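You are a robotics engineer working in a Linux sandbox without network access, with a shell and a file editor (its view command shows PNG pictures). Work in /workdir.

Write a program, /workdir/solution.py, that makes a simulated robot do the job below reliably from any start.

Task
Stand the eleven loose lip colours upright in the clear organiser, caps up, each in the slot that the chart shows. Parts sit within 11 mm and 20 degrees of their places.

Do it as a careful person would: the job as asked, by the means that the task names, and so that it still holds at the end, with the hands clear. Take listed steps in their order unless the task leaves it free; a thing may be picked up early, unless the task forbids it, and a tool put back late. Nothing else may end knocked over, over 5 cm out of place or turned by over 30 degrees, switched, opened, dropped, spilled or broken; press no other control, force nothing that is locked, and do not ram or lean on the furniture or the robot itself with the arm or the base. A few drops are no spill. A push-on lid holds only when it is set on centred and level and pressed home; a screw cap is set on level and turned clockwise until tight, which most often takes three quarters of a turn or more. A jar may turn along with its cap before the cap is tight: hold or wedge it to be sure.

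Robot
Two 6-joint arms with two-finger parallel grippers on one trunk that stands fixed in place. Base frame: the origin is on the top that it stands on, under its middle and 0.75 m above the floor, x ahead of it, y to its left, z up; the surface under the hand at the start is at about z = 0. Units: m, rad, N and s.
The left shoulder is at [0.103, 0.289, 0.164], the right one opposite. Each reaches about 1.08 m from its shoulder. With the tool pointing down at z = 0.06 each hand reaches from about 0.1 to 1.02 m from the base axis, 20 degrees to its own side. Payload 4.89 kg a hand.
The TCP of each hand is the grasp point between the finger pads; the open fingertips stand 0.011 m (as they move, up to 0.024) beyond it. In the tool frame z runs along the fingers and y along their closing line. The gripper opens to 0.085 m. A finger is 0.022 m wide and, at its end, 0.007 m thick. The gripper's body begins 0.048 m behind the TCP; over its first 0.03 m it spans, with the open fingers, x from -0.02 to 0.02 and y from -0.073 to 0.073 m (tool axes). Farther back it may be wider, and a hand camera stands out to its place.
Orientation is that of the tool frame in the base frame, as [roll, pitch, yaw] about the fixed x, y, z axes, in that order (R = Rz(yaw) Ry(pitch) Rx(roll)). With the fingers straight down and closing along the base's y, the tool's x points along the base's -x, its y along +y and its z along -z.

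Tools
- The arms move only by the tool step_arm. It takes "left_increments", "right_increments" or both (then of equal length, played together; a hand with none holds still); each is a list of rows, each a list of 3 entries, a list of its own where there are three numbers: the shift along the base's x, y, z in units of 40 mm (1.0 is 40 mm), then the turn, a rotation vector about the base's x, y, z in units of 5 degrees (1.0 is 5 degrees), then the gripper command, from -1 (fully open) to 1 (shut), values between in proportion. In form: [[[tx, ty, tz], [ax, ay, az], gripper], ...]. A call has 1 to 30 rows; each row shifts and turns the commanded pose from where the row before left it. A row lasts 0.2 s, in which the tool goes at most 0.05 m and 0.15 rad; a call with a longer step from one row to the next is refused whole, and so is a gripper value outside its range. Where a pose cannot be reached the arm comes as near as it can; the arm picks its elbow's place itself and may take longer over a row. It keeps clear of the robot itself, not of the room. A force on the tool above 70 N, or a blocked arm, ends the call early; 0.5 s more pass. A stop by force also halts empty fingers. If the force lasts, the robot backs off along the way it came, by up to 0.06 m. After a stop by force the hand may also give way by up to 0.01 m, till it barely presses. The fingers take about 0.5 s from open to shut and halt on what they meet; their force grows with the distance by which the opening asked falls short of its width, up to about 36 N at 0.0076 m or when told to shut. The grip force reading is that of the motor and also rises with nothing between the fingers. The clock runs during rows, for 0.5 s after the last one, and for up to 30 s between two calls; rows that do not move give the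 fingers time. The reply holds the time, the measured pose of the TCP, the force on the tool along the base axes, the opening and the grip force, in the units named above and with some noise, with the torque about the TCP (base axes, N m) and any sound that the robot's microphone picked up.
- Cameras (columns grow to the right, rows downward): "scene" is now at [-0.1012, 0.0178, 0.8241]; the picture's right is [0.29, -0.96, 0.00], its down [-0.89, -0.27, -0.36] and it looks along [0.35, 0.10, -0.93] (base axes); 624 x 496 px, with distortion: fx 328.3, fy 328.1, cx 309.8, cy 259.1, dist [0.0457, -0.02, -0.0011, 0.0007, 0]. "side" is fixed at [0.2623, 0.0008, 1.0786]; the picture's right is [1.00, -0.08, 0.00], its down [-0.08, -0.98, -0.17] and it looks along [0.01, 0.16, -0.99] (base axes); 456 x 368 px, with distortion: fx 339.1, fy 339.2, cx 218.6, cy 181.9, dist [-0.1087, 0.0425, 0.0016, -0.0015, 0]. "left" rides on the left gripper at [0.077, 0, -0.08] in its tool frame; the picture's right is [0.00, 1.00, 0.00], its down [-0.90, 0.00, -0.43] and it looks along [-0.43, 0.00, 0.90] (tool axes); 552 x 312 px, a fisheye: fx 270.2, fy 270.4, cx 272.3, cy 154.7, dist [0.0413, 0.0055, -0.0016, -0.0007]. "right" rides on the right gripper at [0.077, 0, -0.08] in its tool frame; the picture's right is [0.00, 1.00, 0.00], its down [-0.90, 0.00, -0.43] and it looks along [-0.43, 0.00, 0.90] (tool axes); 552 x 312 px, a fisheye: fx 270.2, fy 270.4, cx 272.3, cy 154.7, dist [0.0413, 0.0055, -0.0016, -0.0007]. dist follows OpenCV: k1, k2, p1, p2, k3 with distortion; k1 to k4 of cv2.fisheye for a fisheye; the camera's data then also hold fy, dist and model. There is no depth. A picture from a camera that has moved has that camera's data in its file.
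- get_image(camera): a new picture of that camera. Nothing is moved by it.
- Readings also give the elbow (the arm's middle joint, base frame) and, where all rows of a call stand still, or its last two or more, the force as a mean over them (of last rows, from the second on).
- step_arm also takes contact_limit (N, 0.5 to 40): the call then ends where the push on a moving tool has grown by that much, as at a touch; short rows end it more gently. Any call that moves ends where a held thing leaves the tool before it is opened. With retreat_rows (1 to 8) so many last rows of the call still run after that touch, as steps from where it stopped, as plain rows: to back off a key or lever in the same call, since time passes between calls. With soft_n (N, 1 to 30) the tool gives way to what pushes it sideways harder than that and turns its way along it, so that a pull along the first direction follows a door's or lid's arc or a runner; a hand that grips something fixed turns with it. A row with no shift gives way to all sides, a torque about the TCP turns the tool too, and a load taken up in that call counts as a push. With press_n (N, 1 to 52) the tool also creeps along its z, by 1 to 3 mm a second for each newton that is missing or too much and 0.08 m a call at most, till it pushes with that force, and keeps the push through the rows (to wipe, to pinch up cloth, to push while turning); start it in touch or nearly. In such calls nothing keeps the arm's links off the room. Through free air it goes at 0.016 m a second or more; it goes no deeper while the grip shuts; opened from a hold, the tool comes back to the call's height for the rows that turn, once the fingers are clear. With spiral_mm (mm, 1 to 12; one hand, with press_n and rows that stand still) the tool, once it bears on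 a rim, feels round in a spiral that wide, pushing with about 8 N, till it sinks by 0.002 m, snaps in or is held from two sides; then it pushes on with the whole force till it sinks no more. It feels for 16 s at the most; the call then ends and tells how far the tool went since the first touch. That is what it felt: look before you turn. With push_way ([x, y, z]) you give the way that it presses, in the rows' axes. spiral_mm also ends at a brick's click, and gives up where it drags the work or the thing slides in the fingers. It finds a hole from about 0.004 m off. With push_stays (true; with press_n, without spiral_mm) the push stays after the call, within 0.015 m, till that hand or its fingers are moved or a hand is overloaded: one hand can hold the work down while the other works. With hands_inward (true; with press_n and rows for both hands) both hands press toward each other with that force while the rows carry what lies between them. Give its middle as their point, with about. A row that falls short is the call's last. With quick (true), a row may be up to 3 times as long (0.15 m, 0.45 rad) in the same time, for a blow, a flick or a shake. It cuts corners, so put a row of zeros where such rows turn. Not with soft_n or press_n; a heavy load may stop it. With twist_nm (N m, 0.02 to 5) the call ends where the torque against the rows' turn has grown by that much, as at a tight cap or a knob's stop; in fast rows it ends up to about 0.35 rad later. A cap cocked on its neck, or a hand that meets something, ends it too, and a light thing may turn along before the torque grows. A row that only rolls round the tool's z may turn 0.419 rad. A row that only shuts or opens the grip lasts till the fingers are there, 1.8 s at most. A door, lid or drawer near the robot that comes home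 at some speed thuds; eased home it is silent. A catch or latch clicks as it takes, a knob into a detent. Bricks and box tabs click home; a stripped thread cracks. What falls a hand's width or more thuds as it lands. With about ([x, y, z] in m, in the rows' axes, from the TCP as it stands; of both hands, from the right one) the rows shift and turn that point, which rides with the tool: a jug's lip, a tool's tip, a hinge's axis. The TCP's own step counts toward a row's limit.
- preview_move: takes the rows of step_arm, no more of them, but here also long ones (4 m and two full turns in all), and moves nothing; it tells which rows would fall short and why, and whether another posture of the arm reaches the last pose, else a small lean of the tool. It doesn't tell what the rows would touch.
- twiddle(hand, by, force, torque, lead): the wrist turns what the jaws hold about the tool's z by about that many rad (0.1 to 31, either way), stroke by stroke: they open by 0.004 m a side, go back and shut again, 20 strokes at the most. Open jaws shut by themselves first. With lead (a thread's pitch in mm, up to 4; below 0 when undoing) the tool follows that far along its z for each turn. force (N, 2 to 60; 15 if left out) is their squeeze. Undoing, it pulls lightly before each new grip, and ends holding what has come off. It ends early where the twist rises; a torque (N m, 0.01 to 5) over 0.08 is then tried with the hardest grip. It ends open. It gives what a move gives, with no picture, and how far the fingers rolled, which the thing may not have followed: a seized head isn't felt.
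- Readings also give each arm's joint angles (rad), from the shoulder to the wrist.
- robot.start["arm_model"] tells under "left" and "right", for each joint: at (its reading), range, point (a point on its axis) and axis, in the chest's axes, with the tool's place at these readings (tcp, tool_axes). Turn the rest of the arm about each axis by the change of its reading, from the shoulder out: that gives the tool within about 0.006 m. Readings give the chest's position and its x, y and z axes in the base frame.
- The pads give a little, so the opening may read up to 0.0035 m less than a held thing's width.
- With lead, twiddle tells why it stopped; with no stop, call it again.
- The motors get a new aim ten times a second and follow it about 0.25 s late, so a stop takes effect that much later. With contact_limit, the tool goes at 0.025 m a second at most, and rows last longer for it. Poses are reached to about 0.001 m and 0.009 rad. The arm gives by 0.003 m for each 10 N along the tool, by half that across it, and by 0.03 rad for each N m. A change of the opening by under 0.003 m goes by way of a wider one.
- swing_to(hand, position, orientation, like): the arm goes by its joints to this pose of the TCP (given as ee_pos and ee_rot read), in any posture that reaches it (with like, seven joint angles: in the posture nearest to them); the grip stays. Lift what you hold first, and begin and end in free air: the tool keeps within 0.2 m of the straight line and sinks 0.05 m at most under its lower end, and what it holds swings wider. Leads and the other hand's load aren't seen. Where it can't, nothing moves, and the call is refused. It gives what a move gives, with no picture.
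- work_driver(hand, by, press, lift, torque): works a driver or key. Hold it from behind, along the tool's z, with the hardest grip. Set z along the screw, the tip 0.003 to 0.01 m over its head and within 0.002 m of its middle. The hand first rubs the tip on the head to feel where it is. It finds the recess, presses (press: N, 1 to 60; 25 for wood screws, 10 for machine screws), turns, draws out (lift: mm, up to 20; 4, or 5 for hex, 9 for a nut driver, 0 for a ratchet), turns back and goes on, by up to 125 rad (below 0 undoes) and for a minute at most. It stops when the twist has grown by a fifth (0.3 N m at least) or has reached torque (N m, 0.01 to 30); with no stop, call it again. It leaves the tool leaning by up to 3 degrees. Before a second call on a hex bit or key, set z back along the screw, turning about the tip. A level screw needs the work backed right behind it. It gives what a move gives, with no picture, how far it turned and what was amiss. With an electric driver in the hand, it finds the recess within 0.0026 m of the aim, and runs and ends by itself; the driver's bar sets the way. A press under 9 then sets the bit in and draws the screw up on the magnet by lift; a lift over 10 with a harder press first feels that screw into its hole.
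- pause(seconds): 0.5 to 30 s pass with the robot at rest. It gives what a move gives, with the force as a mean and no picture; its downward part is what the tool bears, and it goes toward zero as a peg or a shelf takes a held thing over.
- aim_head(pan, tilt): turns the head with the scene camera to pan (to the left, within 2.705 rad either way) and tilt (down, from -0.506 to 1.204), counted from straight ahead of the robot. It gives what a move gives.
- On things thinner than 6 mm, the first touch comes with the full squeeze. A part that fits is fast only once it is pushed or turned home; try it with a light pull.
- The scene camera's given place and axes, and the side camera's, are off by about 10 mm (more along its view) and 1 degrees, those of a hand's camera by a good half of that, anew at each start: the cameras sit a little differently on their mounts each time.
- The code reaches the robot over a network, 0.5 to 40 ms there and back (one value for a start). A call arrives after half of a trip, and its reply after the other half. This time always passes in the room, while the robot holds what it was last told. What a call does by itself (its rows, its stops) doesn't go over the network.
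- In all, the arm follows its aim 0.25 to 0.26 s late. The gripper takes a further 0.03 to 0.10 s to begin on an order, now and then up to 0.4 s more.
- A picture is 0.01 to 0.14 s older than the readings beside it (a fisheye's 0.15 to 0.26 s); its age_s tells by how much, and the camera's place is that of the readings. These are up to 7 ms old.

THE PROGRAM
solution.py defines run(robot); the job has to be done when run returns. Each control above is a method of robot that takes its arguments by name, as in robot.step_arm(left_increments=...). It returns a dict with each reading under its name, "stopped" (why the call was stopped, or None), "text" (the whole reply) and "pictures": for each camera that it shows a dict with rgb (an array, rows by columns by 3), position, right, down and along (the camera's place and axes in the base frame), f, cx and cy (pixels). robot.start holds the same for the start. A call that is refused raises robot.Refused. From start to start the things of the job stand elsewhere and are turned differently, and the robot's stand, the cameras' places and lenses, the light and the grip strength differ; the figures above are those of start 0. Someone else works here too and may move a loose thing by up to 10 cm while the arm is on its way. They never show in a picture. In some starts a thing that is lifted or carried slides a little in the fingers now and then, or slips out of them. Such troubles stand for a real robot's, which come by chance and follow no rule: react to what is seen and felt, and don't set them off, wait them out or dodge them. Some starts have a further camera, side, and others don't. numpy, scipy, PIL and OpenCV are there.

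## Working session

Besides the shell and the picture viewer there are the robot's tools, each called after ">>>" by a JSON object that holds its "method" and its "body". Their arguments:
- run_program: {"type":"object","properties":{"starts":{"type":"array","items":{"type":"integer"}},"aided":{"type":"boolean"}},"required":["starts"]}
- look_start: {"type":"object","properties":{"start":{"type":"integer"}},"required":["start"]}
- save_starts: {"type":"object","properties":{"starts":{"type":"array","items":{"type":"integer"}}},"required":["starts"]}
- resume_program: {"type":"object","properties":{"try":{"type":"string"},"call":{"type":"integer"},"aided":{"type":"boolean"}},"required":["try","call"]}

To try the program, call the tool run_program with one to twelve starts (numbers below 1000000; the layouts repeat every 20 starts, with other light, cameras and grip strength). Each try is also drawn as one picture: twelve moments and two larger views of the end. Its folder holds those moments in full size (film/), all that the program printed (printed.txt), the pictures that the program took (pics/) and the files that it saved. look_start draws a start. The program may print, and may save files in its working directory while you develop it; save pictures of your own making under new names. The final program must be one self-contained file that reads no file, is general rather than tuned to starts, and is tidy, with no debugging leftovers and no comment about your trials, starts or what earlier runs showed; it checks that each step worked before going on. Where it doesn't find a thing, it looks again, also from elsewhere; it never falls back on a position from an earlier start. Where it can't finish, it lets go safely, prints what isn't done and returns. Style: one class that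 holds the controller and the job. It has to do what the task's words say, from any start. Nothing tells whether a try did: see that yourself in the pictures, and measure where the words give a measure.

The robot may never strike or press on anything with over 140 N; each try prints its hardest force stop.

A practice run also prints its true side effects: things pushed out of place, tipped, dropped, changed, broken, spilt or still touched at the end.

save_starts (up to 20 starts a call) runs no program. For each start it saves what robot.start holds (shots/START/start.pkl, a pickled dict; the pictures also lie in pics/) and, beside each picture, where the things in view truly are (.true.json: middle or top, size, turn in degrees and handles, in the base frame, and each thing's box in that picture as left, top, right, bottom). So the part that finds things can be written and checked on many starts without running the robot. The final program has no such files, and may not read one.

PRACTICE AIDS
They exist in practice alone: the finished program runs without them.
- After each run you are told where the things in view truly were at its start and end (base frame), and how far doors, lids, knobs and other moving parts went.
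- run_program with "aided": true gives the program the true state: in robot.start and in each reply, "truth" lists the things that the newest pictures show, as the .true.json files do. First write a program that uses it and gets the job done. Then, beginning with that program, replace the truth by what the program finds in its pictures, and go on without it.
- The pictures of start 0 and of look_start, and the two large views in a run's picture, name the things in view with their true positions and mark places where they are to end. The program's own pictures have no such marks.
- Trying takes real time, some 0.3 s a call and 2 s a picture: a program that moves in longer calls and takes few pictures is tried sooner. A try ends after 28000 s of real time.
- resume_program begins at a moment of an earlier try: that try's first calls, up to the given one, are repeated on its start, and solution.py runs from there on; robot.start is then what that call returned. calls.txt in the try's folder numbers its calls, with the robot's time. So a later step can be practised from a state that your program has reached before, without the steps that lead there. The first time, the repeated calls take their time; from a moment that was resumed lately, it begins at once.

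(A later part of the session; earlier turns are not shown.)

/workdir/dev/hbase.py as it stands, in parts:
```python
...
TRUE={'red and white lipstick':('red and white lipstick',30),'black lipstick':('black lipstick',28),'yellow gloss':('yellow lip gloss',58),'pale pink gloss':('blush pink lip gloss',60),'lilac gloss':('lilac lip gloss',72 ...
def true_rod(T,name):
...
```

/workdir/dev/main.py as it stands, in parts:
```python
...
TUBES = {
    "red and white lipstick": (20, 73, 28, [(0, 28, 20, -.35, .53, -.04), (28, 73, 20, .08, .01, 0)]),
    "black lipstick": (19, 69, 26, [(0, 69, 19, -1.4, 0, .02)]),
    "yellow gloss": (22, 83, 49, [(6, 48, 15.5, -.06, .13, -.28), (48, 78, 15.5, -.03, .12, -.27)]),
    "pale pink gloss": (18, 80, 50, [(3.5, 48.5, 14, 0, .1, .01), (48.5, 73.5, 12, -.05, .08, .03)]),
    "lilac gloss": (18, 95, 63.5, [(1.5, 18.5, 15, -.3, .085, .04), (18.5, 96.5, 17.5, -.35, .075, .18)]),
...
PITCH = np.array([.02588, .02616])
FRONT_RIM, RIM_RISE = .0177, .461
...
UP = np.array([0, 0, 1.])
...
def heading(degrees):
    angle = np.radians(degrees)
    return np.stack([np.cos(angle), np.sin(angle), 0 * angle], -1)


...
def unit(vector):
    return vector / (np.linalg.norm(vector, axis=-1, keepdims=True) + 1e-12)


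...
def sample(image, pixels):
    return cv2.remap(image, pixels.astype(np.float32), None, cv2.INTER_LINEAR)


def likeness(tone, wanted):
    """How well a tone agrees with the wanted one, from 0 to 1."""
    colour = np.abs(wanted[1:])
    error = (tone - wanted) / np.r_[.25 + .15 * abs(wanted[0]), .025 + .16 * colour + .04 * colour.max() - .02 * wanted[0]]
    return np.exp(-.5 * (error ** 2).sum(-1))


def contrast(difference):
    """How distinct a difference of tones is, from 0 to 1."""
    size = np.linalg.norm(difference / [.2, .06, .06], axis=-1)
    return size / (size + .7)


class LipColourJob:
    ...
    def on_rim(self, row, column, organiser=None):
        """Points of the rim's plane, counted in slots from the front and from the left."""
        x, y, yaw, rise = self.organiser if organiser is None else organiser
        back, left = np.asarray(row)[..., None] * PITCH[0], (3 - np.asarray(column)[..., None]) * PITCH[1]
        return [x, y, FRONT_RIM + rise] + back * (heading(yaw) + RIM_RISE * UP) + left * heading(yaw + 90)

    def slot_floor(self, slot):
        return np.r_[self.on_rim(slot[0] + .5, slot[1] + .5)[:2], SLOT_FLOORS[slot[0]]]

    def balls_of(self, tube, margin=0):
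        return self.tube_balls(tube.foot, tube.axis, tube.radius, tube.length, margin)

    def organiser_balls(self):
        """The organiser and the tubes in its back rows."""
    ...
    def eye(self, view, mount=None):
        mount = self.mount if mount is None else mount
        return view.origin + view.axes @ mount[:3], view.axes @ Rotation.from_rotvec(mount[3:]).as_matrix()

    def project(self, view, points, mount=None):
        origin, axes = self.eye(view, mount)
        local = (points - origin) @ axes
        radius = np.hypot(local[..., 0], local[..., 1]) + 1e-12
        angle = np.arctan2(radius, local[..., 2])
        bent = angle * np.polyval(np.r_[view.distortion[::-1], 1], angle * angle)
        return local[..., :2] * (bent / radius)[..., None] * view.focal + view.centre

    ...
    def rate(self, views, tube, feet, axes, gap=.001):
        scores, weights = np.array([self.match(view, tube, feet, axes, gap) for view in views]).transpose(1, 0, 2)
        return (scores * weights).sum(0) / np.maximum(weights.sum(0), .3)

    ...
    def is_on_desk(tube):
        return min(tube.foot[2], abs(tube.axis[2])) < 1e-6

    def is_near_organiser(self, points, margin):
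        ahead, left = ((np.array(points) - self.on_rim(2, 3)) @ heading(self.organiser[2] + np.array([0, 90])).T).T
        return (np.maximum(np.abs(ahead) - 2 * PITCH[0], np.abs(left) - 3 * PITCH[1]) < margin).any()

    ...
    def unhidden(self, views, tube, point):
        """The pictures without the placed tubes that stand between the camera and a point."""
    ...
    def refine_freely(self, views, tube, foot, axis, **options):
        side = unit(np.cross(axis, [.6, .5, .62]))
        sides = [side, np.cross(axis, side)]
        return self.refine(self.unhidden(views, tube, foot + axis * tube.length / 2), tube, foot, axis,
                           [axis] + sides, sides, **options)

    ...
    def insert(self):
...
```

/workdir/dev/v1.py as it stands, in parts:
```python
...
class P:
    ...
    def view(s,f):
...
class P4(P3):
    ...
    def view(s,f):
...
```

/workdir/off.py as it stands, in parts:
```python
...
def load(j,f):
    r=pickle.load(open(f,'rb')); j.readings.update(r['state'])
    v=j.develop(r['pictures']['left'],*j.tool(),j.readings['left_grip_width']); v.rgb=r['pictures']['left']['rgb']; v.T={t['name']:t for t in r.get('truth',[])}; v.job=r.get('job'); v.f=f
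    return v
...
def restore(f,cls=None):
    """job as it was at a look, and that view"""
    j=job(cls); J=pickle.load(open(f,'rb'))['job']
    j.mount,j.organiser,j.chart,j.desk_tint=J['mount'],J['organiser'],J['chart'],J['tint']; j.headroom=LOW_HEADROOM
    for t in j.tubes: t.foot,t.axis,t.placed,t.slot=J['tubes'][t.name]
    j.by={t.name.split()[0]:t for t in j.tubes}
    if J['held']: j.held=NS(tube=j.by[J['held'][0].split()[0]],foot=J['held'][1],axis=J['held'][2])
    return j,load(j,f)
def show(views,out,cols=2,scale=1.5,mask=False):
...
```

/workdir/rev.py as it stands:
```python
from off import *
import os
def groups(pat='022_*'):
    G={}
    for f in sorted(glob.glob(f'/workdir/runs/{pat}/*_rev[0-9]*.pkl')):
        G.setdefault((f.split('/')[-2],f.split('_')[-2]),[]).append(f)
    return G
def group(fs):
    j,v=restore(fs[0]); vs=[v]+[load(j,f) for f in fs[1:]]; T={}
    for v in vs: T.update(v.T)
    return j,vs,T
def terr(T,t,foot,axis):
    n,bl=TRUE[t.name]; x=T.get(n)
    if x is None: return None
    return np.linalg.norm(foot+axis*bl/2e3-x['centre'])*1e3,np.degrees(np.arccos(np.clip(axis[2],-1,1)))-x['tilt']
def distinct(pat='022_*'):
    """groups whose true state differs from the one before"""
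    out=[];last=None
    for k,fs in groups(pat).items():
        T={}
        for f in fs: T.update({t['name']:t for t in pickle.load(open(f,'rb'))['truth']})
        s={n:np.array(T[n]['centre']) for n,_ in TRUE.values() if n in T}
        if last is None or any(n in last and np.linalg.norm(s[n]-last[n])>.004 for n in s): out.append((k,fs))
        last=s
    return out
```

```bash
cd /workdir && cat > tmp/a2.py <<'E'
from rev import *
import sys
D=pickle.load(open('tmp/D.pk','rb'))
def rod(T,t):
    x=T.get(TRUE[t.name][0])
    return x
for i,(k,fs) in enumerate(D):
    j,v=restore(fs[0]); T={}
    for f in fs: T.update({t['name']:t for t in pickle.load(open(f,'rb'))['truth']})
    s=[]
    for t in j.tubes:
        x=rod(T,t)
        if x is None: continue
        c=np.array(x['centre']); own=np.linalg.norm((c-j.slot_floor(t.slot))[:2])
        if not j.is_near_organiser([c],.05): continue
        if t.placed and x['tilt']<4 and own<.008: continue
        if t.foot is not None and not t.placed and x['tilt']>88 and np.linalg.norm(t.foot+t.axis*TRUE[t.name][1]/2e3-c)<.008 and c[2]<.012: continue
        s.append('%s%s t%d (%d,%d,%d)%s'%(t.name.split()[0],'P' if t.placed else 'M' if t.foot is None else 'k',x['tilt'],*((c-np.r_[j.organiser[:2],0])*1e3),'own' if own<.008 else ''))
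    print(i,k[0][9:],k[1][3:],len(fs),'n%d'%sum(t.placed for t in j.tubes),'; '.join(s))
E
python tmp/a2.py
```

```text
0 0 01 6 n1 roseM t0 (38,-11,43)own
1 0 08 6 n3 blackM t0 (13,65,17)own
2 0 09 6 n4 yellowM t90 (-27,47,11)
3 0 11 6 n5 greyM t33 (18,-37,35)
4 0 14 6 n5 greyk t33 (18,-37,35); coralM t14 (41,41,43)own
5 0 17 6 n5 greyk t33 (18,-37,35); coralk t14 (41,41,43)own
6 10 01 6 n0 redM t90 (-40,-18,11); blackk t0 (-40,119,14)
7 10 03 6 n1 blackk t0 (-40,119,14); roseM t0 (39,-13,43)own
8 10 04 6 n2 mauveM t0 (16,15,40)
9 10 06 6 n3 paleM t0 (-11,40,30)
10 10 07 6 n3 palek t0 (-11,40,30); coralM t0 (37,39,42)own
11 10 08 6 n4 palek t0 (-11,40,30); nudeM t90 (55,90,7)
12 10 10 6 n4 palek t0 (-11,40,30)
13 10 11 6 n4 palek t0 (-11,40,30); nudeM t0 (37,66,50)own
14 10 12 6 n5 palek t0 (-11,40,30); greyM t104 (-6,-36,26)
15 10 16 6 n6 greyk t104 (-7,-37,26); mauveP t14 (41,18,45)own
16 10 20 6 n5 greyk t104 (-8,-38,26); mauvek t14 (41,18,45)own
17 10 21 6 n6 greyk t104 (-8,-38,26); mauvek t14 (41,18,45)own
18 10 22 6 n6 greyk t90 (-39,-40,8); mauvek t17 (41,18,44)own; cherryM t64 (30,-31,41)
19 12 01 6 n0 redM t0 (-26,63,15)
20 12 03 6 n1 roseM t90 (-39,-15,7)
21 12 05 6 n1 blackM t0 (-29,75,14)
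22 12 06 6 n3 paleM t0 (-29,38,30)
23 12 09 6 n5 palek t0 (-29,38,30)
24 12 10 6 n7 palek t0 (-29,38,30); lilacM t89 (70,-103,8)
25 12 17 6 n9 palek t0 (-29,38,30); lilacM t89 (70,-104,8)
26 13 01 6 n0 redM t65 (9,-61,34)own; blackk t0 (-25,115,14)
27 13 04 6 n1 redk t65 (9,-60,34)own; paleM t0 (-11,38,30)
28 13 06 6 n2 redk t65 (8,-60,34)own; mauveM t0 (38,13,45)own
29 13 07 6 n3 redk t65 (8,-60,34)own; yellowM t69 (-32,18,18); paleP t21 (16,45,34)own
30 13 09 6 n3 redk t66 (9,-61,34)own; paleM t22 (16,44,34)own
31 13 10 6 n4 redk t66 (9,-61,34)own; palek t22 (16,44,34)own; roseP t25 (43,-6,42)own
32 13 15 6 n4 redk t66 (8,-61,34)own; palek t22 (16,44,34)own; rosek t25 (44,-6,42)
33 13 19 6 n5 redk t66 (8,-61,34)own; palek t22 (16,44,34)own; rosek t26 (44,-6,42)
34 13 22 6 n5 redk t66 (8,-61,34)own; palek t22 (16,44,34)own; lilacM t89 (51,91,8); rosek t26 (44,-6,42)
35 13 25 6 n5 redk t66 (8,-61,34)own; palek t22 (16,44,34)own; rosek t26 (44,-6,42)
36 13 26 6 n5 redk t71 (-43,-65,14); palek t22 (16,44,34)own; lilacM t0 (36,-67,44)own; rosek t26 (44,-6,42); cherryP t27 (15,-28,38)
37 14 01 6 n2 blackM t59 (8,65,32)own
38 14 04 6 n4 blackk t59 (8,65,32)own; paleM t0 (12,40,33)own
39 14 05 6 n5 blackk t59 (8,65,32)own; greyM t0 (11,-38,25)
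40 14 07 6 n6 blackk t59 (8,65,32)own; cherryM t0 (-17,-37,37)
41 14 09 6 n8 blackk t59 (8,65,32)own; nudeM t90 (-37,-17,7)
42 14 10 6 n10 blackk t70 (-44,65,14); yellowP t18 (8,10,31)own; coralP t33 (29,32,40)
43 14 11 6 n9 yellowk t18 (8,10,31)own; coralM t33 (30,32,40)
44 14 15 6 n9 coralk t36 (29,32,40)
45 14 19 6 n9 yellowk t17 (-11,-51,104); coralk t36 (30,31,40)
46 15 01 6 n0 redM t90 (-18,-73,10); blackk t0 (-25,114,14)
47 15 03 6 n2 blackM t60 (8,61,32)own
48 15 05 6 n5 paleM t0 (-17,39,30)
49 15 07 6 n9 nudeM t0 (38,65,50)own
50 15 08 6 n10 lilacM t0 (40,-90,36)
51 15 10 6 n11 
52 17 01 6 n0 redM t0 (13,-64,18)own; blackk t0 (-37,86,14)
53 17 02 6 n1 blackk t0 (-37,86,14); roseM t0 (37,-12,43)own
54 17 07 6 n2 blackM t0 (10,64,17)own; mauveM t0 (11,13,40)
55 17 09 6 n4 coralM t19 (41,40,61)own
56 17 12 6 n5 yellowM t11 (14,15,32)own; coralk t19 (41,40,61)own
57 17 13 6 n7 yellowP t11 (14,15,32)own; coralk t19 (41,40,61)own
58 17 14 6 n8 yellowP t10 (14,14,32)own; lilacM t89 (-33,-23,8); coralk t20 (41,40,61)own
59 17 15 6 n8 yellowP t10 (14,14,32)own; coralk t20 (41,40,61)own
60 17 17 6 n8 yellowP t10 (14,14,32)own; lilack t89 (-33,23,8); coralk t20 (41,40,61)own
61 17 18 6 n9 yellowP t10 (14,14,32)own; lilack t89 (-33,23,8); coralk t20 (41,40,61)own
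62 17 20 6 n9 yellowP t10 (14,14,32)own; lilacM t0 (38,-104,36); coralk t20 (41,40,61)own
63 18 01 6 n0 redM t0 (13,-64,18)own; blackk t0 (-41,90,14)
64 18 02 6 n4 
65 18 03 6 n4 paleM t90 (-31,-36,9)
66 18 05 6 n5 
67 18 06 6 n5 
68 18 09 6 n5 
69 18 10 6 n6 nudeM t90 (57,91,7)
70 18 12 6 n6 nudek t90 (69,90,7)
71 18 13 6 n6 
72 18 14 6 n6 nudeM t0 (38,65,50)own
73 18 15 6 n10 lilacM t89 (-16,-11,8)
74 18 20 6 n11 
```

```bash
cd /workdir && cat > tmp/a3.py <<'E'
from rev import *
import sys
D=pickle.load(open('tmp/D.pk','rb'))
k,fs=D[int(sys.argv[1])]
j,vs,T=group(fs)
show(vs,'tmp/s.png',2,1.6)
E
python tmp/a3.py 42
```

```text
(no output)
```

View /workdir/tmp/s.png

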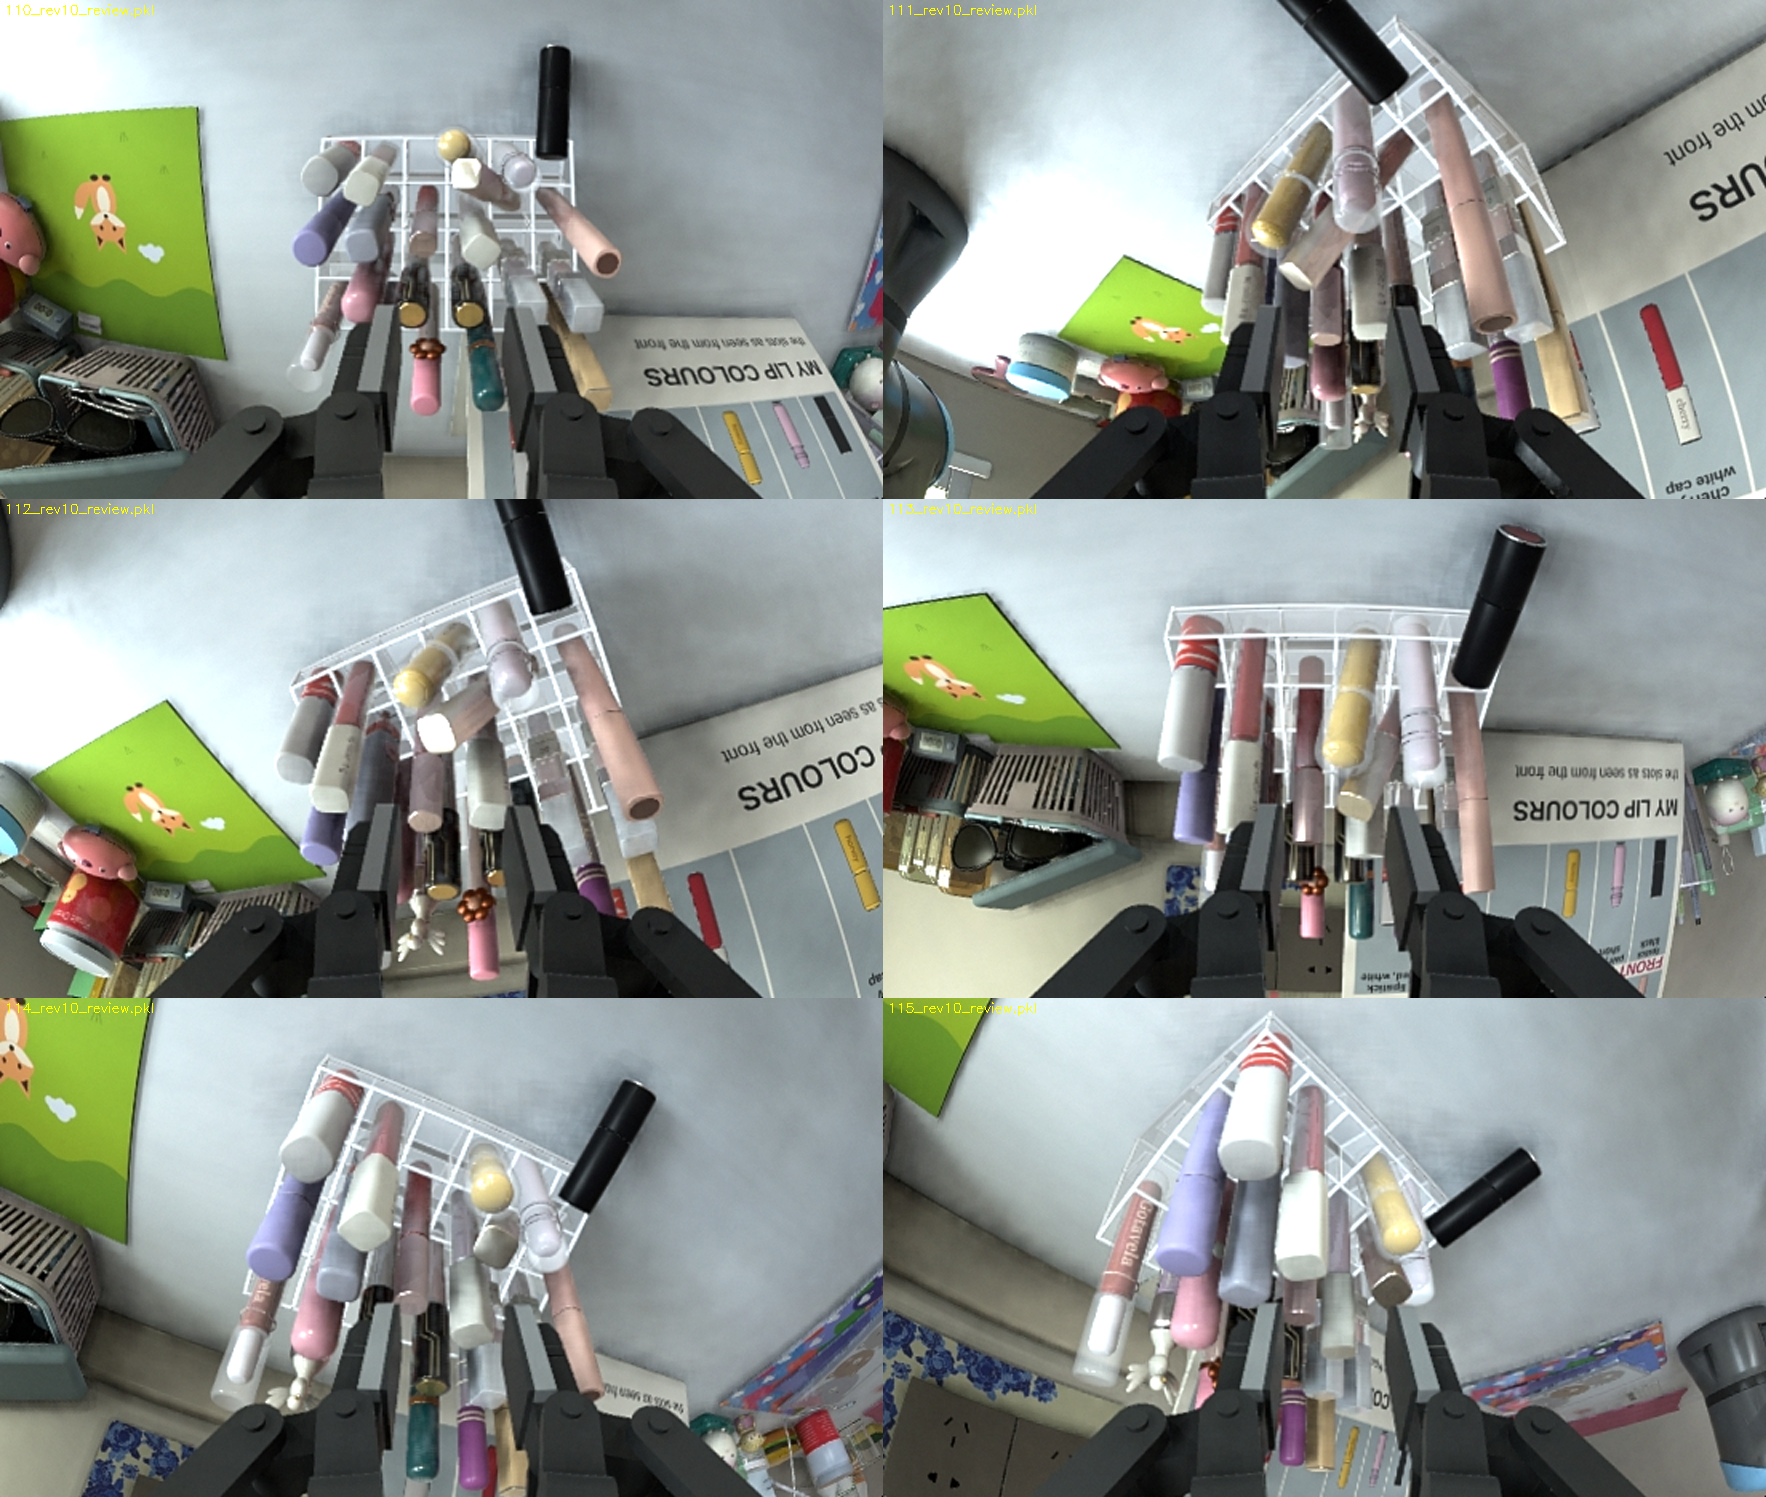

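```bash
cd /workdir && cat > tmp/fr.py <<'E'
from rev import *
from scipy.ndimage import maximum_filter
D=pickle.load(open('/workdir/tmp/D.pk','rb'))
def sphere(n):
    z=np.linspace(1,-1,n); return heading(137.508*np.arange(n))*np.sqrt(1-z*z)[:,None]+z[:,None]*UP
class X(LipColourJob):
    def in_organiser(self,points):
        row,column=np.moveaxis((points-self.on_rim(0,0))@heading(self.organiser[2]+np.array([0,-90])).T/PITCH,-1,0)
        return (np.abs(row-2)<2)&(np.abs(column-3)<3)&(points[...,2]<FRONT_RIM+RIM_RISE*PITCH[0]*(row-.3))
    def probe(self, view, tube, feet, axes):
        sight = self.eye(view)[0] - feet - axes * tube.length / 2
        facing = (unit(sight) * axes).sum(1)
        toward = unit(unit(sight) - axes * facing[:, None])
        frames = np.stack([axes, np.cross(axes, toward), toward], 1)
        def read(along, across, height):
            local = np.stack(np.broadcast_arrays(along, across, height), -1)
            points=feet[:, None] + local.reshape(len(local), -1, 3) @ frames
            pixels = self.project(view, points)
            shape = (len(feet),) + local.shape[1:-1]
            return sample(view.tone, pixels).reshape(shape + (3,)), (sample(view.valid, pixels)*~self.in_organiser(points)).reshape(shape)
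        return read, facing, np.linalg.norm(sight, axis=1)
def setup(i,cls=None):
    k,fs=D[i]; j,v=restore(fs[0],cls or X); vs=[v]+[load(j,f) for f in fs[1:]]; T={}
    for v in vs: T.update(v.T)
    return j,vs,T
def truth(j,vs,T,t):
    """true rod with the sign settled by the body's centre and tilt"""
    n,bl=TRUE[t.name]; x=T.get(n)
    if x is None: return None
    c=np.array(x['centre']); tl=np.radians(x['tilt']); w=T.get(n+' wand') or T.get(n+' cap')
    if w is not None or x['tilt']<=1: return true_rod(T,t.name)
    best=None
    for yaw in np.arange(0,360,10.):
        u=heading(yaw)*np.sin(tl)+UP*np.cos(tl); s=j.rate(vs,t,(c-u*bl/2e3)[None],u[None],.002)[0]
        if best is None or s>best[0]: best=(s,c-u*bl/2e3,u)
    return best[1:]
E
cat > tmp/a4.py <<'E'
import sys; sys.path.insert(0,'tmp')
from fr import *
R={}
for i in range(0,len(D),2):
    j,vs,T=setup(i)
    for t in j.tubes:
        x=T.get(TRUE[t.name][0])
        if x is None or x['tilt']>2 or not t.placed: continue
        foot=np.array(x['centre'])-UP*TRUE[t.name][1]/2e3
        t0=time.time()
        r=j.refine_freely(vs,t,j.slot_floor(t.slot),UP,steps=(.002,.001))
        R.setdefault(t.name,[]).append((r.score,np.linalg.norm(r.foot+r.axis*t.length-foot-UP*t.length)*1e3,np.degrees(np.arccos(r.axis[2])),time.time()-t0))
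for n,a in R.items():
    a=np.array(a); print(n,len(a),'score',np.round(np.percentile(a[:,0],[0,10,50,90]),2),'top err',np.round(np.percentile(a[:,1],[50,90,100]),1),'lean',np.round(np.percentile(a[:,2],[50,90,100]),1),'t %.2f'%a[:,3].mean())
E
python tmp/a4.py
```

```text
red and white lipstick 23 score [0.17 0.19 0.32 0.36] top err [ 3.4  7.7 11.4] lean [ 3.5  9.8 10. ] t 0.59
black lipstick 28 score [0.52 0.55 0.6  0.64] top err [1.7 5.1 9.6] lean [1.7 1.9 2.4] t 0.32
rose gloss 26 score [0.13 0.18 0.22 0.28] top err [1.9 4.1 6.9] lean [2.6 3.8 7.2] t 0.71
mauve gloss 27 score [0.15 0.18 0.3  0.39] top err [ 3.5  9.8 12.4] lean [3.2 6.9 9.4] t 0.60
coral gloss 13 score [0.09 0.1  0.15 0.23] top err [ 3.8  8.9 13.4] lean [ 4.3  7.4 17.6] t 0.56
nude gloss 9 score [0.36 0.37 0.44 0.52] top err [2.3 3.4 3.6] lean [2.2 3.6 5.6] t 0.52
pale pink gloss 15 score [0.26 0.27 0.31 0.35] top err [2.5 6.  6.2] lean [2.9 5.3 6.4] t 0.54
yellow gloss 9 score [0.37 0.41 0.44 0.51] top err [3.1 3.4 3.4] lean [2.  3.1 3.1] t 0.60
grey gloss 10 score [0.22 0.25 0.34 0.41] top err [ 4.9  9.9 17.4] lean [ 4.2  8.8 16.4] t 0.82
cherry gloss 8 score [0.27 0.28 0.31 0.37] top err [2.6 3.  3.3] lean [1.6 2.8 3.2] t 0.49
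lilac gloss 3 score [0.36 0.37 0.43 0.45] top err [ 7.1 10.4 11.2] lean [ 4.3 11.7 13.5] t 0.85
```

```bash
cd /workdir && cat > tmp/a5.py <<'E'
import sys; sys.path.insert(0,'tmp')
from fr import *
acc={}
for i in range(0,len(D),2):
    j,vs,T=setup(i)
    for t in j.tubes:
        x=T.get(TRUE[t.name][0])
        if x is None or x['tilt']>2 or not t.placed: continue
        foot=np.array(x['centre'])-UP*TRUE[t.name][1]/2e3
        for vi,v in enumerate(j.unhidden(vs,t,foot+UP*t.length/2)):
            read,facing,dist=j.probe(v,t,foot[None],UP[None]); gap=.001
            for bi,(low,high,width,*wanted) in enumerate(t.bands):
                count, inner = int(np.clip((high - low) / (4 * gap), 2, 9)), min(gap, .3 * width)
                across = np.array([-1, -1, 0, 1, 1]) * width / 2 + np.array([-1, 1, 0, -1, 1]) * inner
                tone, valid = read(low + (high - low) * (np.arange(count)[None, :, None] + .5) / count, across,np.sqrt(np.maximum(width ** 2 / 4 - across ** 2, 0)))
                valid = valid[..., 1:4].min(2)[0]>.99
                edges = np.sqrt(contrast(tone[:, :, [0, 4]] - tone[:, :, [1, 3]]).prod(2))[0]
                m=tone[0, :, 1:4].mean(1)
                for a in np.nonzero(valid)[0]: acc.setdefault((t.name,bi),[]).append([vi,likeness(m[a],np.array(wanted)),edges[a],*m[a],abs(facing[0])])
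for key in sorted(acc):
    a=np.array(acc[key]); print(key[0][:6],key[1],len(a),'like %.2f edge %.2f'%(a[:,1].mean(),a[:,2].mean()),'table',TUBES[key[0]][3][key[1]][3:],'med',np.round(np.median(a[:,3:6],0),2),'sd',np.round(a[:,3:6].std(0),2),'by view',[round(a[a[:,0]==v,1].mean(),2) if (a[:,0]==v).any() else None for v in range(6)])
E
python tmp/a5.py | sed 's/np.float64//g'
```

```text
black  0 957 like 0.66 edge 0.77 table (-1.4, 0, 0.02) med [-1.11  0.    0.01] sd [0.29 0.02 0.02] by view [(0.32), (0.74), (0.56), (0.85), (0.69), (0.78)]
cherry 0 361 like 0.27 edge 0.69 table (-0.37, 0.41, 0.005) med [-0.39  0.22 -0.01] sd [0.19 0.11 0.03] by view [(0.01), (0.29), (0.29), (0.64), (0.21), (0.13)]
cherry 1 376 like 0.64 edge 0.59 table (0.02, 0.03, -0.05) med [-0.04  0.03 -0.05] sd [0.16 0.02 0.01] by view [(0.8), (0.22), (0.62), (0.62), (0.81), (0.55)]
coral  0 270 like 0.23 edge 0.68 table (-0.3, 0.38, -0.045) med [-0.3   0.19 -0.02] sd [0.15 0.08 0.02] by view [(0.05), (0.13), (0.29), (0.3), (0.35), (0.31)]
coral  1 481 like 0.36 edge 0.51 table (-0.15, 0.07, -0.09) med [-0.31  0.06 -0.04] sd [0.11 0.02 0.02] by view [(0.41), (0.31), (0.34), (0.46), (0.32), (0.24)]
grey g 0 5 like 0.33 edge 0.66 table (-0.52, 0.26, -0.04) med [-0.66  0.31 -0.03] sd [0.17 0.15 0.03] by view [(0.04), None, None, (0.36), (0.45), None]
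grey g 1 38 like 0.15 edge 0.73 table (-0.52, 0.52, -0.08) med [-0.71  0.25 -0.02] sd [0.14 0.11 0.02] by view [(0.01), (0.19), (0.09), (0.39), (0.23), None]
grey g 2 235 like 0.47 edge 0.63 table (-0.18, 0.02, 0.04) med [-0.44  0.03  0.03] sd [0.22 0.02 0.02] by view [(0.48), (0.1), (0.19), (0.44), (0.81), (0.56)]
lilac  1 60 like 0.58 edge 0.80 table (-0.35, 0.075, 0.18) med [-0.5   0.04  0.18] sd [0.18 0.01 0.04] by view [(0.44), None, (0.44), (0.62), (0.7), (0.68)]
mauve  0 672 like 0.32 edge 0.61 table (-0.18, 0.19, 0.055) med [-0.29  0.11  0.03] sd [0.17 0.05 0.05] by view [(0.06), (0.18), (0.37), (0.45), (0.48), (0.42)]
mauve  1 1090 like 0.56 edge 0.61 table (0.04, 0.03, -0.05) med [-0.04  0.01 -0.04] sd [0.19 0.02 0.01] by view [(0.81), (0.36), (0.65), (0.5), (0.54), (0.4)]
nude g 0 171 like 0.48 edge 0.71 table (-0.13, 0.21, -0.075) med [-0.28  0.17 -0.04] sd [0.15 0.04 0.02] by view [(0.3), (0.61), (0.64), (0.55), (0.52), (0.21)]
nude g 1 376 like 0.61 edge 0.70 table (-0.14, 0.2, -0.09) med [-0.01  0.17 -0.06] sd [0.13 0.01 0.01] by view [(0.4), (0.76), (0.68), (0.6), (0.62), None]
pale p 0 451 like 0.45 edge 0.51 table (0, 0.1, 0.01) med [0.01 0.06 0.01] sd [0.13 0.02 0.02] by view [(0.3), (0.49), (0.62), (0.49), (0.39), (0.3)]
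pale p 1 469 like 0.50 edge 0.48 table (-0.05, 0.08, 0.03) med [0.02 0.05 0.03] sd [0.16 0.02 0.02] by view [(0.5), (0.46), (0.8), (0.48), (0.36), (0.29)]
red an 0 307 like 0.33 edge 0.78 table (-0.35, 0.53, -0.04) med [-0.33  0.34 -0.03] sd [0.15 0.12 0.01] by view [(0.02), (0.42), (0.29), (0.56), (0.2), (0.37)]
red an 1 1072 like 0.37 edge 0.55 table (0.08, 0.01, 0) med [-0.16  0.03 -0.02] sd [0.16 0.02 0.01] by view [(0.09), (0.15), (0.11), (0.41), (0.51), (0.73)]
rose g 0 467 like 0.34 edge 0.83 table (-0.5, 0.53, -0.01) med [-0.56  0.34  0.01] sd [0.19 0.09 0.03] by view [(0.1), (0.18), (0.35), (0.44), (0.41), (0.47)]
rose g 1 665 like 0.45 edge 0.76 table (-0.29, 0.26, 0) med [-0.41  0.19  0.02] sd [0.17 0.06 0.02] by view [(0.36), (0.25), (0.52), (0.39), (0.57), (0.52)]
rose g 2 1038 like 0.23 edge 0.70 table (-0.11, 0.12, -0.04) med [-0.28  0.11  0.02] sd [0.11 0.03 0.02] by view [(0.28), (0.23), (0.18), (0.21), (0.21), (0.28)]
yellow 0 342 like 0.35 edge 0.68 table (-0.06, 0.13, -0.28) med [-0.12  0.08 -0.18] sd [0.14 0.03 0.07] by view [(0.01), (0.19), (0.21), (0.69), (0.39), (0.56)]
yellow 1 364 like 0.59 edge 0.77 table (-0.03, 0.12, -0.27) med [-0.05  0.1  -0.25] sd [0.15 0.03 0.06] by view [(0.25), (0.32), (0.61), (0.77), (0.82), (0.72)]
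```

```bash
cd /workdir && cat >> tmp/fr.py <<'E'

PAR=dict(slack=1.5,floor=.02,core=.28,edge=.25,bright=.0)
def likeness2(tone, wanted, slack):
    colour = np.abs(wanted[1:])
    error = (tone - wanted-[PAR['bright'],0,0]) / np.r_[.25 + .15 * abs(wanted[0]), .025 + .16 * colour + .04 * colour.max() - .02 * wanted[0]]/slack
    return np.exp(-.5 * (error ** 2).sum(-1))
class Y(X):
    def match(self, view, tube, feet, axes, gap):
        read, facing, distance = self.probe(view, tube, feet, axes)
        logs = total = seen = 0
        for low, high, width, *wanted in tube.bands:
            count, inner = int(np.clip((high - low) / (4 * gap), 2, 9)), min(gap, .3 * width)
            across = np.array([-1, -1, -2*PAR['core'], 0, 2*PAR['core'], 1, 1]) * width / 2 + np.array([-1, 1, 0,0,0, -1, 1]) * inner
            tone, valid = read(low + (high - low) * (np.arange(count)[None, :, None] + .5) / count, across,
                               np.sqrt(np.maximum(width ** 2 / 4 - across ** 2, 0)))
            valid = valid[..., 1:6].min(2)
            edges = np.sqrt(contrast(tone[:, :, [0, 6]] - tone[:, :, [1, 5]]).prod(2))
            score = (likeness2(tone[:, :, 2:5].mean(2), np.array(wanted),PAR['slack']) * (PAR['edge'] + (1-PAR['edge']) * edges) * valid).sum(1)
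            weight = valid.mean(1) * np.sqrt(high - low)
            logs, total = logs + weight * np.log(score / (valid.sum(1) + 1e-6) + PAR['floor']), total + weight
            seen = seen + valid.mean(1) * (high - low) / (tube.bands[:, 1] - tube.bands[:, 0]).sum()
        sideways = np.sqrt(np.maximum(1 - facing ** 2, 0))
        joints = np.r_[tube.bands[:, 0], tube.bands[-1, 1]][:, None, None]
        radii = np.r_[tube.bands[:, 2], tube.bands[-1, 2]][:, None, None] / 2
        outline = np.ones((len(feet),) + radii.shape)
        outline[facing < 0, 0] = outline[facing > 0, -1] = -1
        tone, valid = read(joints + (gap / np.maximum(sideways, .3))[:, None, None, None] * [[-1], [1]],
                           radii * [-.45, 0, .45], radii * [.85, .95, .85] * outline)
        steps = np.diff(np.pad(tube.bands[:, 3:], ((1, 1), (0, 0))), axis=0) * [.3, 1, 1]
        found = np.diff(tone.mean(3), axis=2)[:, :, 0] * [.3, 1, 1]
        there = np.maximum((found * steps).sum(2) / ((steps ** 2).sum(1) + 1e-6), 0)
        weights = np.maximum(contrast(steps / [.3, 1, 1]) ** 2, np.r_[.15, np.zeros(len(steps) - 2), .15])
        ends = np.where(valid.min((2, 3)) > .99, 1.5 * there / (there + .5), .5) @ weights / weights.sum()
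        return (np.exp(logs / (total + 1e-9)) * (.5 + .5 * np.minimum(ends, 1)),
                np.clip((seen - .45) / .45, 0, 1) * np.clip((sideways - .15) / .35, 0, 1) * (.2 / distance) ** 2)
    def volumes(self,views,tube,grid):
        vols=[]
        pix=[self.project(v,grid.reshape(len(grid),-1,3)) for v in views]
        val=[sample(v.valid,p) for v,p in zip(views,pix)]
        for low,high,w,*wanted in tube.bands:
            tot=0
            for v,p,m in zip(views,pix,val):
                like=cv2.GaussianBlur(likeness2(v.tone,np.array(wanted),PAR['slack']).astype(np.float32),(0,0),2.5)
                tot=tot+m*np.log(sample(like,p)+.05)
            vols.append(((tot+np.log(.1))/(sum(val)+1)).reshape(grid.shape[:3]))
        return vols
    def free_sightings(self,views,tube,keep=10):
        step=.003; low=np.r_[self.organiser[:2]+[-.1,-.17],0]
        grid=low+step*np.moveaxis(np.mgrid[:76,:114,:40],0,-1)
        vols=self.volumes(views,tube,grid)
        others=np.vstack([self.organiser_balls()[-1:]]+[self.balls_of(o) for o in self.tubes if o is not tube and o.foot is not None and (o.placed or self.is_on_desk(o))])
        ob=self.organiser_balls(); others=np.vstack([others,ob[ob[:,3]>.005]]); others=others[others[:,3]>.004]
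        taken=np.zeros(grid.shape[:3],bool)
        from scipy.ndimage import binary_dilation
        idx=np.round((others[:,:3]-low)/step).astype(int); idx=idx[((idx>=0)&(idx<taken.shape)).all(1)]; taken[tuple(idx.T)]=True
        taken=binary_dilation(taken,iterations=3)
        vols=[np.where(taken,-3,v) for v in vols]
        kb=max(range(len(tube.bands)),key=lambda b:np.hypot(*tube.bands[b,4:])+max(-tube.bands[b,3]-1,0))
        key=vols[kb]; peaks=np.argwhere(key==maximum_filter(key,3)); peaks=peaks[np.argsort(-key[tuple(peaks.T)])[:120]]
        dirs=sphere(500); lo,hi=tube.bands[kb,:2]
        al=np.arange(lo+.003,hi,.006)
        axes=np.broadcast_to(dirs[None,:,None],(len(peaks),len(dirs),len(al),3)); feet=(low+step*peaks)[:,None,None]-axes*al[:,None]
        feet,axes=feet.reshape(-1,3),axes.reshape(-1,3)
        rz=tube.radius*np.sqrt(1-axes[:,2]**2)
        ok=(np.minimum(feet[:,2],feet[:,2]+axes[:,2]*tube.length)>rz-.005); feet,axes=feet[ok],axes[ok]
        tot=0;W=0
        for v,(lo,hi,*_) in zip(vols,tube.bands):
            pts=feet[:,None]+axes[:,None]*np.linspace(lo+.002,hi-.002,max(2,int((hi-lo)/.008)))[:,None]
            tot=tot+np.sqrt(hi-lo)*map_coordinates(v,((pts-low)/step).T,order=0,cval=-2.).mean(0);W+=np.sqrt(hi-lo)
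        o=np.argsort(-tot)[:4000]; feet,axes=feet[o],axes[o]
        sc=self.rate(views,tube,feet,axes,.0025)
        rough=[]
        while len(rough)<keep and sc.max()>.03:
            k=sc.argmax(); rough.append((feet[k],axes[k])); sc[(np.linalg.norm(feet-feet[k],axis=1)<.015)&(axes@axes[k]>.94)]=0
        slots=[(self.slot_floor(s),UP) for s in product(range(2),range(6)) if not any(o.placed and o.slot==s and o is not tube for o in self.tubes)]
        ss=[self.rate(self.unhidden(views,tube,f+a*.04),tube,f[None],a[None],.0025)[0] for f,a in slots]
        rough+=[slots[k] for k in np.argsort(ss)[::-1][:3]]
        out=[self.refine_freely(views,tube,f,a,steps=(.002,.001)) for f,a in rough]
        return sorted(out,key=lambda s:-s.score)
def cases():
    """(group, tube index) for tubes near the organiser that are not placed"""
    out=[];seen=set()
    for i,(k,fs) in enumerate(D):
        j,v=restore(fs[0]); T={}
        for f in fs: T.update({t['name']:t for t in pickle.load(open(f,'rb'))['truth']})
        for n,t in enumerate(j.tubes):
            x=T.get(TRUE[t.name][0])
            if x is None: continue
            c=np.array(x['centre']); own=np.linalg.norm((c-j.slot_floor(t.slot))[:2])
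            if not j.is_near_organiser([c],.045) or t.placed and x['tilt']<4 and own<.008: continue
            if t.foot is not None and not t.placed and j.is_on_desk(t): continue
            key=(k[0],n,tuple(np.round(c/.006)))
            if key in seen: continue
            seen.add(key); out.append((i,n))
    return out
E
cat > tmp/a6.py <<'E'
import sys; sys.path.insert(0,'tmp')
from fr import *
from multiprocessing import Pool
for a in sys.argv[1:]: k,v=a.split('='); PAR[k]=float(v)
def one(c):
    i,n=c; j,vs,T=setup(i,Y); t=j.tubes[n]; t.placed=False; t0=time.time()
    S=j.free_sightings(vs,t); x=T[TRUE[t.name][0]]
    E=[terr(T,t,s.foot,s.axis) for s in S]; good=[e[0]<8 and abs(e[1])<12 for e in E]
    g=next((k for k,ok in enumerate(good) if ok),None); b=next((k for k,e in enumerate(E) if e[0]>12 or abs(e[1])>20),None)
    return '%2d %-6s t%3d z%3d %s'%(i,t.name[:6],x['tilt'],x['centre'][2]*1e3,'OK ' if good[0] else 'BAD')+(' true %.2f e%.1f a%.0f'%(S[g].score,*E[g]) if g is not None else ' true none')+(' | false %.2f e%.0f a%.0f'%(S[b].score,*E[b]) if b is not None else '')+' %.0fs'%(time.time()-t0)
if __name__=='__main__':
    if not os.path.exists('tmp/cases.pk'): pickle.dump(cases(),open('tmp/cases.pk','wb'))
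    C=pickle.load(open('tmp/cases.pk','rb')); print(len(C))
    with Pool(2) as p:
        for r in p.imap(one,C): print(r,flush=True)
E
export OMP_NUM_THREADS=1 OPENBLAS_NUM_THREADS=1; timeout 570 python tmp/a6.py > tmp/o6.txt; cat tmp/o6.txt
```

```text
61
 0 rose g t  0 z 43 OK  true 0.44 e1.5 a2 | false 0.35 e18 a74 14s
 1 black  t  0 z 17 BAD true 0.66 e1.1 a1 | false 0.66 e41 a179 7s
 2 yellow t 90 z 11 BAD true 0.55 e2.5 a3 | false 0.60 e171 a-1 9s
 3 grey g t 33 z 35 OK  true 0.55 e2.1 a3 | false 0.44 e9 a60 9s
 4 coral  t 14 z 43 BAD true 0.43 e1.5 a3 | false 0.49 e122 a149 8s
 6 red an t 90 z 11 OK  true 0.46 e2.0 a-4 | false 0.40 e99 a-80 7s
 7 rose g t  0 z 43 OK  true 0.39 e2.7 a3 | false 0.38 e74 a26 8s
 8 mauve  t  0 z 40 OK  true 0.52 e1.4 a1 | false 0.38 e83 a169 8s
 9 pale p t  0 z 30 OK  true 0.43 e2.2 a2 | false 0.36 e16 a178 6s
10 coral  t  0 z 42 BAD true 0.36 e1.2 a3 | false 0.44 e113 a90 11s
11 nude g t 90 z  7 OK  true 0.61 e1.4 a-0 | false 0.42 e34 a-11 13s
13 nude g t  0 z 50 OK  true 0.55 e0.8 a1 | false 0.52 e37 a16 10s
14 grey g t104 z 26 OK  true 0.59 e1.6 a2 | false 0.32 e53 a-4 12s
15 grey g t104 z 26 OK  true 0.59 e1.0 a2 | false 0.34 e51 a2 10s
15 mauve  t 14 z 45 OK  true 0.50 e1.9 a1 | false 0.38 e73 a151 8s
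18 grey g t 90 z  8 OK  true 0.59 e1.0 a3 | false 0.40 e94 a-83 13s
18 mauve  t 17 z 44 OK  true 0.43 e1.6 a-2 | false 0.42 e16 a-6 12s
18 cherry t 64 z 41 BAD true 0.55 e2.6 a-5 | false 0.64 e6 a26 9s
19 red an t  0 z 15 BAD true 0.38 e1.4 a2 | false 0.41 e74 a11 9s
20 rose g t 90 z  7 OK  true 0.48 e2.1 a-1 | false 0.41 e25 a8 9s
21 black  t  0 z 14 BAD true 0.66 e1.5 a0 | false 0.66 e42 a179 6s
22 pale p t  0 z 30 BAD true 0.42 e2.1 a5 | false 0.44 e115 a175 8s
24 lilac  t 89 z  8 OK  true 0.62 e3.6 a-1 | false 0.44 e13 a19 10s
26 red an t 65 z 34 OK  true 0.44 e3.0 a-11 | false 0.40 e113 a-54 7s
27 pale p t  0 z 30 OK  true 0.41 e1.9 a1 | false 0.36 e16 a179 8s
28 red an t 65 z 34 BAD true 0.43 e6.2 a-6 | false 0.41 e17 a29 8s
28 mauve  t  0 z 45 OK  true 0.51 e0.9 a3 | false 0.37 e68 a179 10s
29 yellow t 69 z 18 BAD true 0.55 e1.3 a1 | false 0.63 e175 a23 9s
29 pale p t 21 z 34 OK  true 0.42 e1.5 a-4 | false 0.41 e11 a70 9s
31 rose g t 25 z 42 OK  true 0.47 e2.7 a-7 | false 0.46 e6 a86 9s
32 rose g t 25 z 42 BAD true 0.29 e5.1 a-5 | false 0.49 e4 a81 13s
34 lilac  t 89 z  8 OK  true 0.51 e2.6 a-0 | false 0.50 e16 a-7 12s
36 red an t 71 z 14 BAD true 0.36 e4.2 a-1 | false 0.45 e106 a-55 11s
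36 lilac  t  0 z 44 OK  true 0.59 e0.9 a2 | false 0.42 e49 a174 14s
36 cherry t 27 z 38 OK  true 0.52 e2.4 a-3 | false 0.41 e19 a-7 12s
37 black  t 59 z 32 OK  true 0.73 e1.9 a2 | false 0.73 e41 a60 8s
38 pale p t  0 z 33 OK  true 0.47 e3.1 a1 | false 0.41 e17 a178 9s
39 grey g t  0 z 25 OK  true 0.51 e1.6 a0 | false 0.45 e63 a82 12s
40 cherry t  0 z 37 BAD true 0.44 e2.1 a1 | false 0.44 e78 a84 11s
41 nude g t 90 z  7 OK  true 0.72 e1.0 a-1 | false 0.68 e34 a1 15s
42 black  t 70 z 14 BAD true 0.71 e3.8 a-4 | false 0.71 e40 a46 8s
42 yellow t 18 z 31 BAD true 0.39 e2.8 a2 | false 0.49 e132 a76 11s
42 coral  t 33 z 40 BAD true none | false 0.35 e74 a-32 12s
46 red an t 90 z 10 BAD true 0.41 e4.0 a-6 | false 0.45 e20 a-6 10s
47 black  t 60 z 32 BAD true 0.70 e1.3 a1 | false 0.70 e41 a60 9s
48 pale p t  0 z 30 OK  true 0.38 e1.6 a2 | false 0.33 e17 a178 7s
49 nude g t  0 z 50 OK  true 0.58 e1.3 a2 | false 0.52 e13 a11 9s
50 lilac  t  0 z 36 OK  true 0.61 e2.1 a1 | false 0.36 e20 a23 8s
52 red an t  0 z 18 OK  true 0.43 e4.4 a2 | false 0.40 e92 a87 7s
53 rose g t  0 z 43 OK  true 0.43 e1.2 a3 | false 0.36 e35 a15 13s
54 black  t  0 z 17 BAD true 0.69 e1.5 a2 | false 0.69 e41 a179 8s
54 mauve  t  0 z 40 OK  true 0.54 e1.8 a1 | false 0.38 e93 a127 12s
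55 coral  t 19 z 61 BAD true 0.55 e1.1 a1 | false 0.66 e4 a157 15s
56 yellow t 11 z 32 BAD true 0.57 e1.7 a0 | false 0.58 e24 a159 11s
58 lilac  t 89 z  8 OK  true 0.48 e1.8 a-2 | false 0.32 e41 a1 15s
62 lilac  t  0 z 36 OK  true 0.53 e2.2 a1 | false 0.29 e42 a168 14s
63 red an t  0 z 18 BAD true 0.38 e4.1 a2 | false 0.38 e105 a18 11s
65 pale p t 90 z  9 OK  true 0.53 e1.1 a-6 | false 0.46 e17 a4 12s
69 nude g t 90 z  7 OK  true 0.66 e3.2 a-1 | false 0.62 e34 a1 15s
72 nude g t  0 z 50 OK  true 0.55 e4.2 a3 | false 0.49 e14 a13 13s
73 lilac  t 89 z  8 BAD true 0.48 e0.9 a-1 | false 0.48 e21 a-18 12s
```

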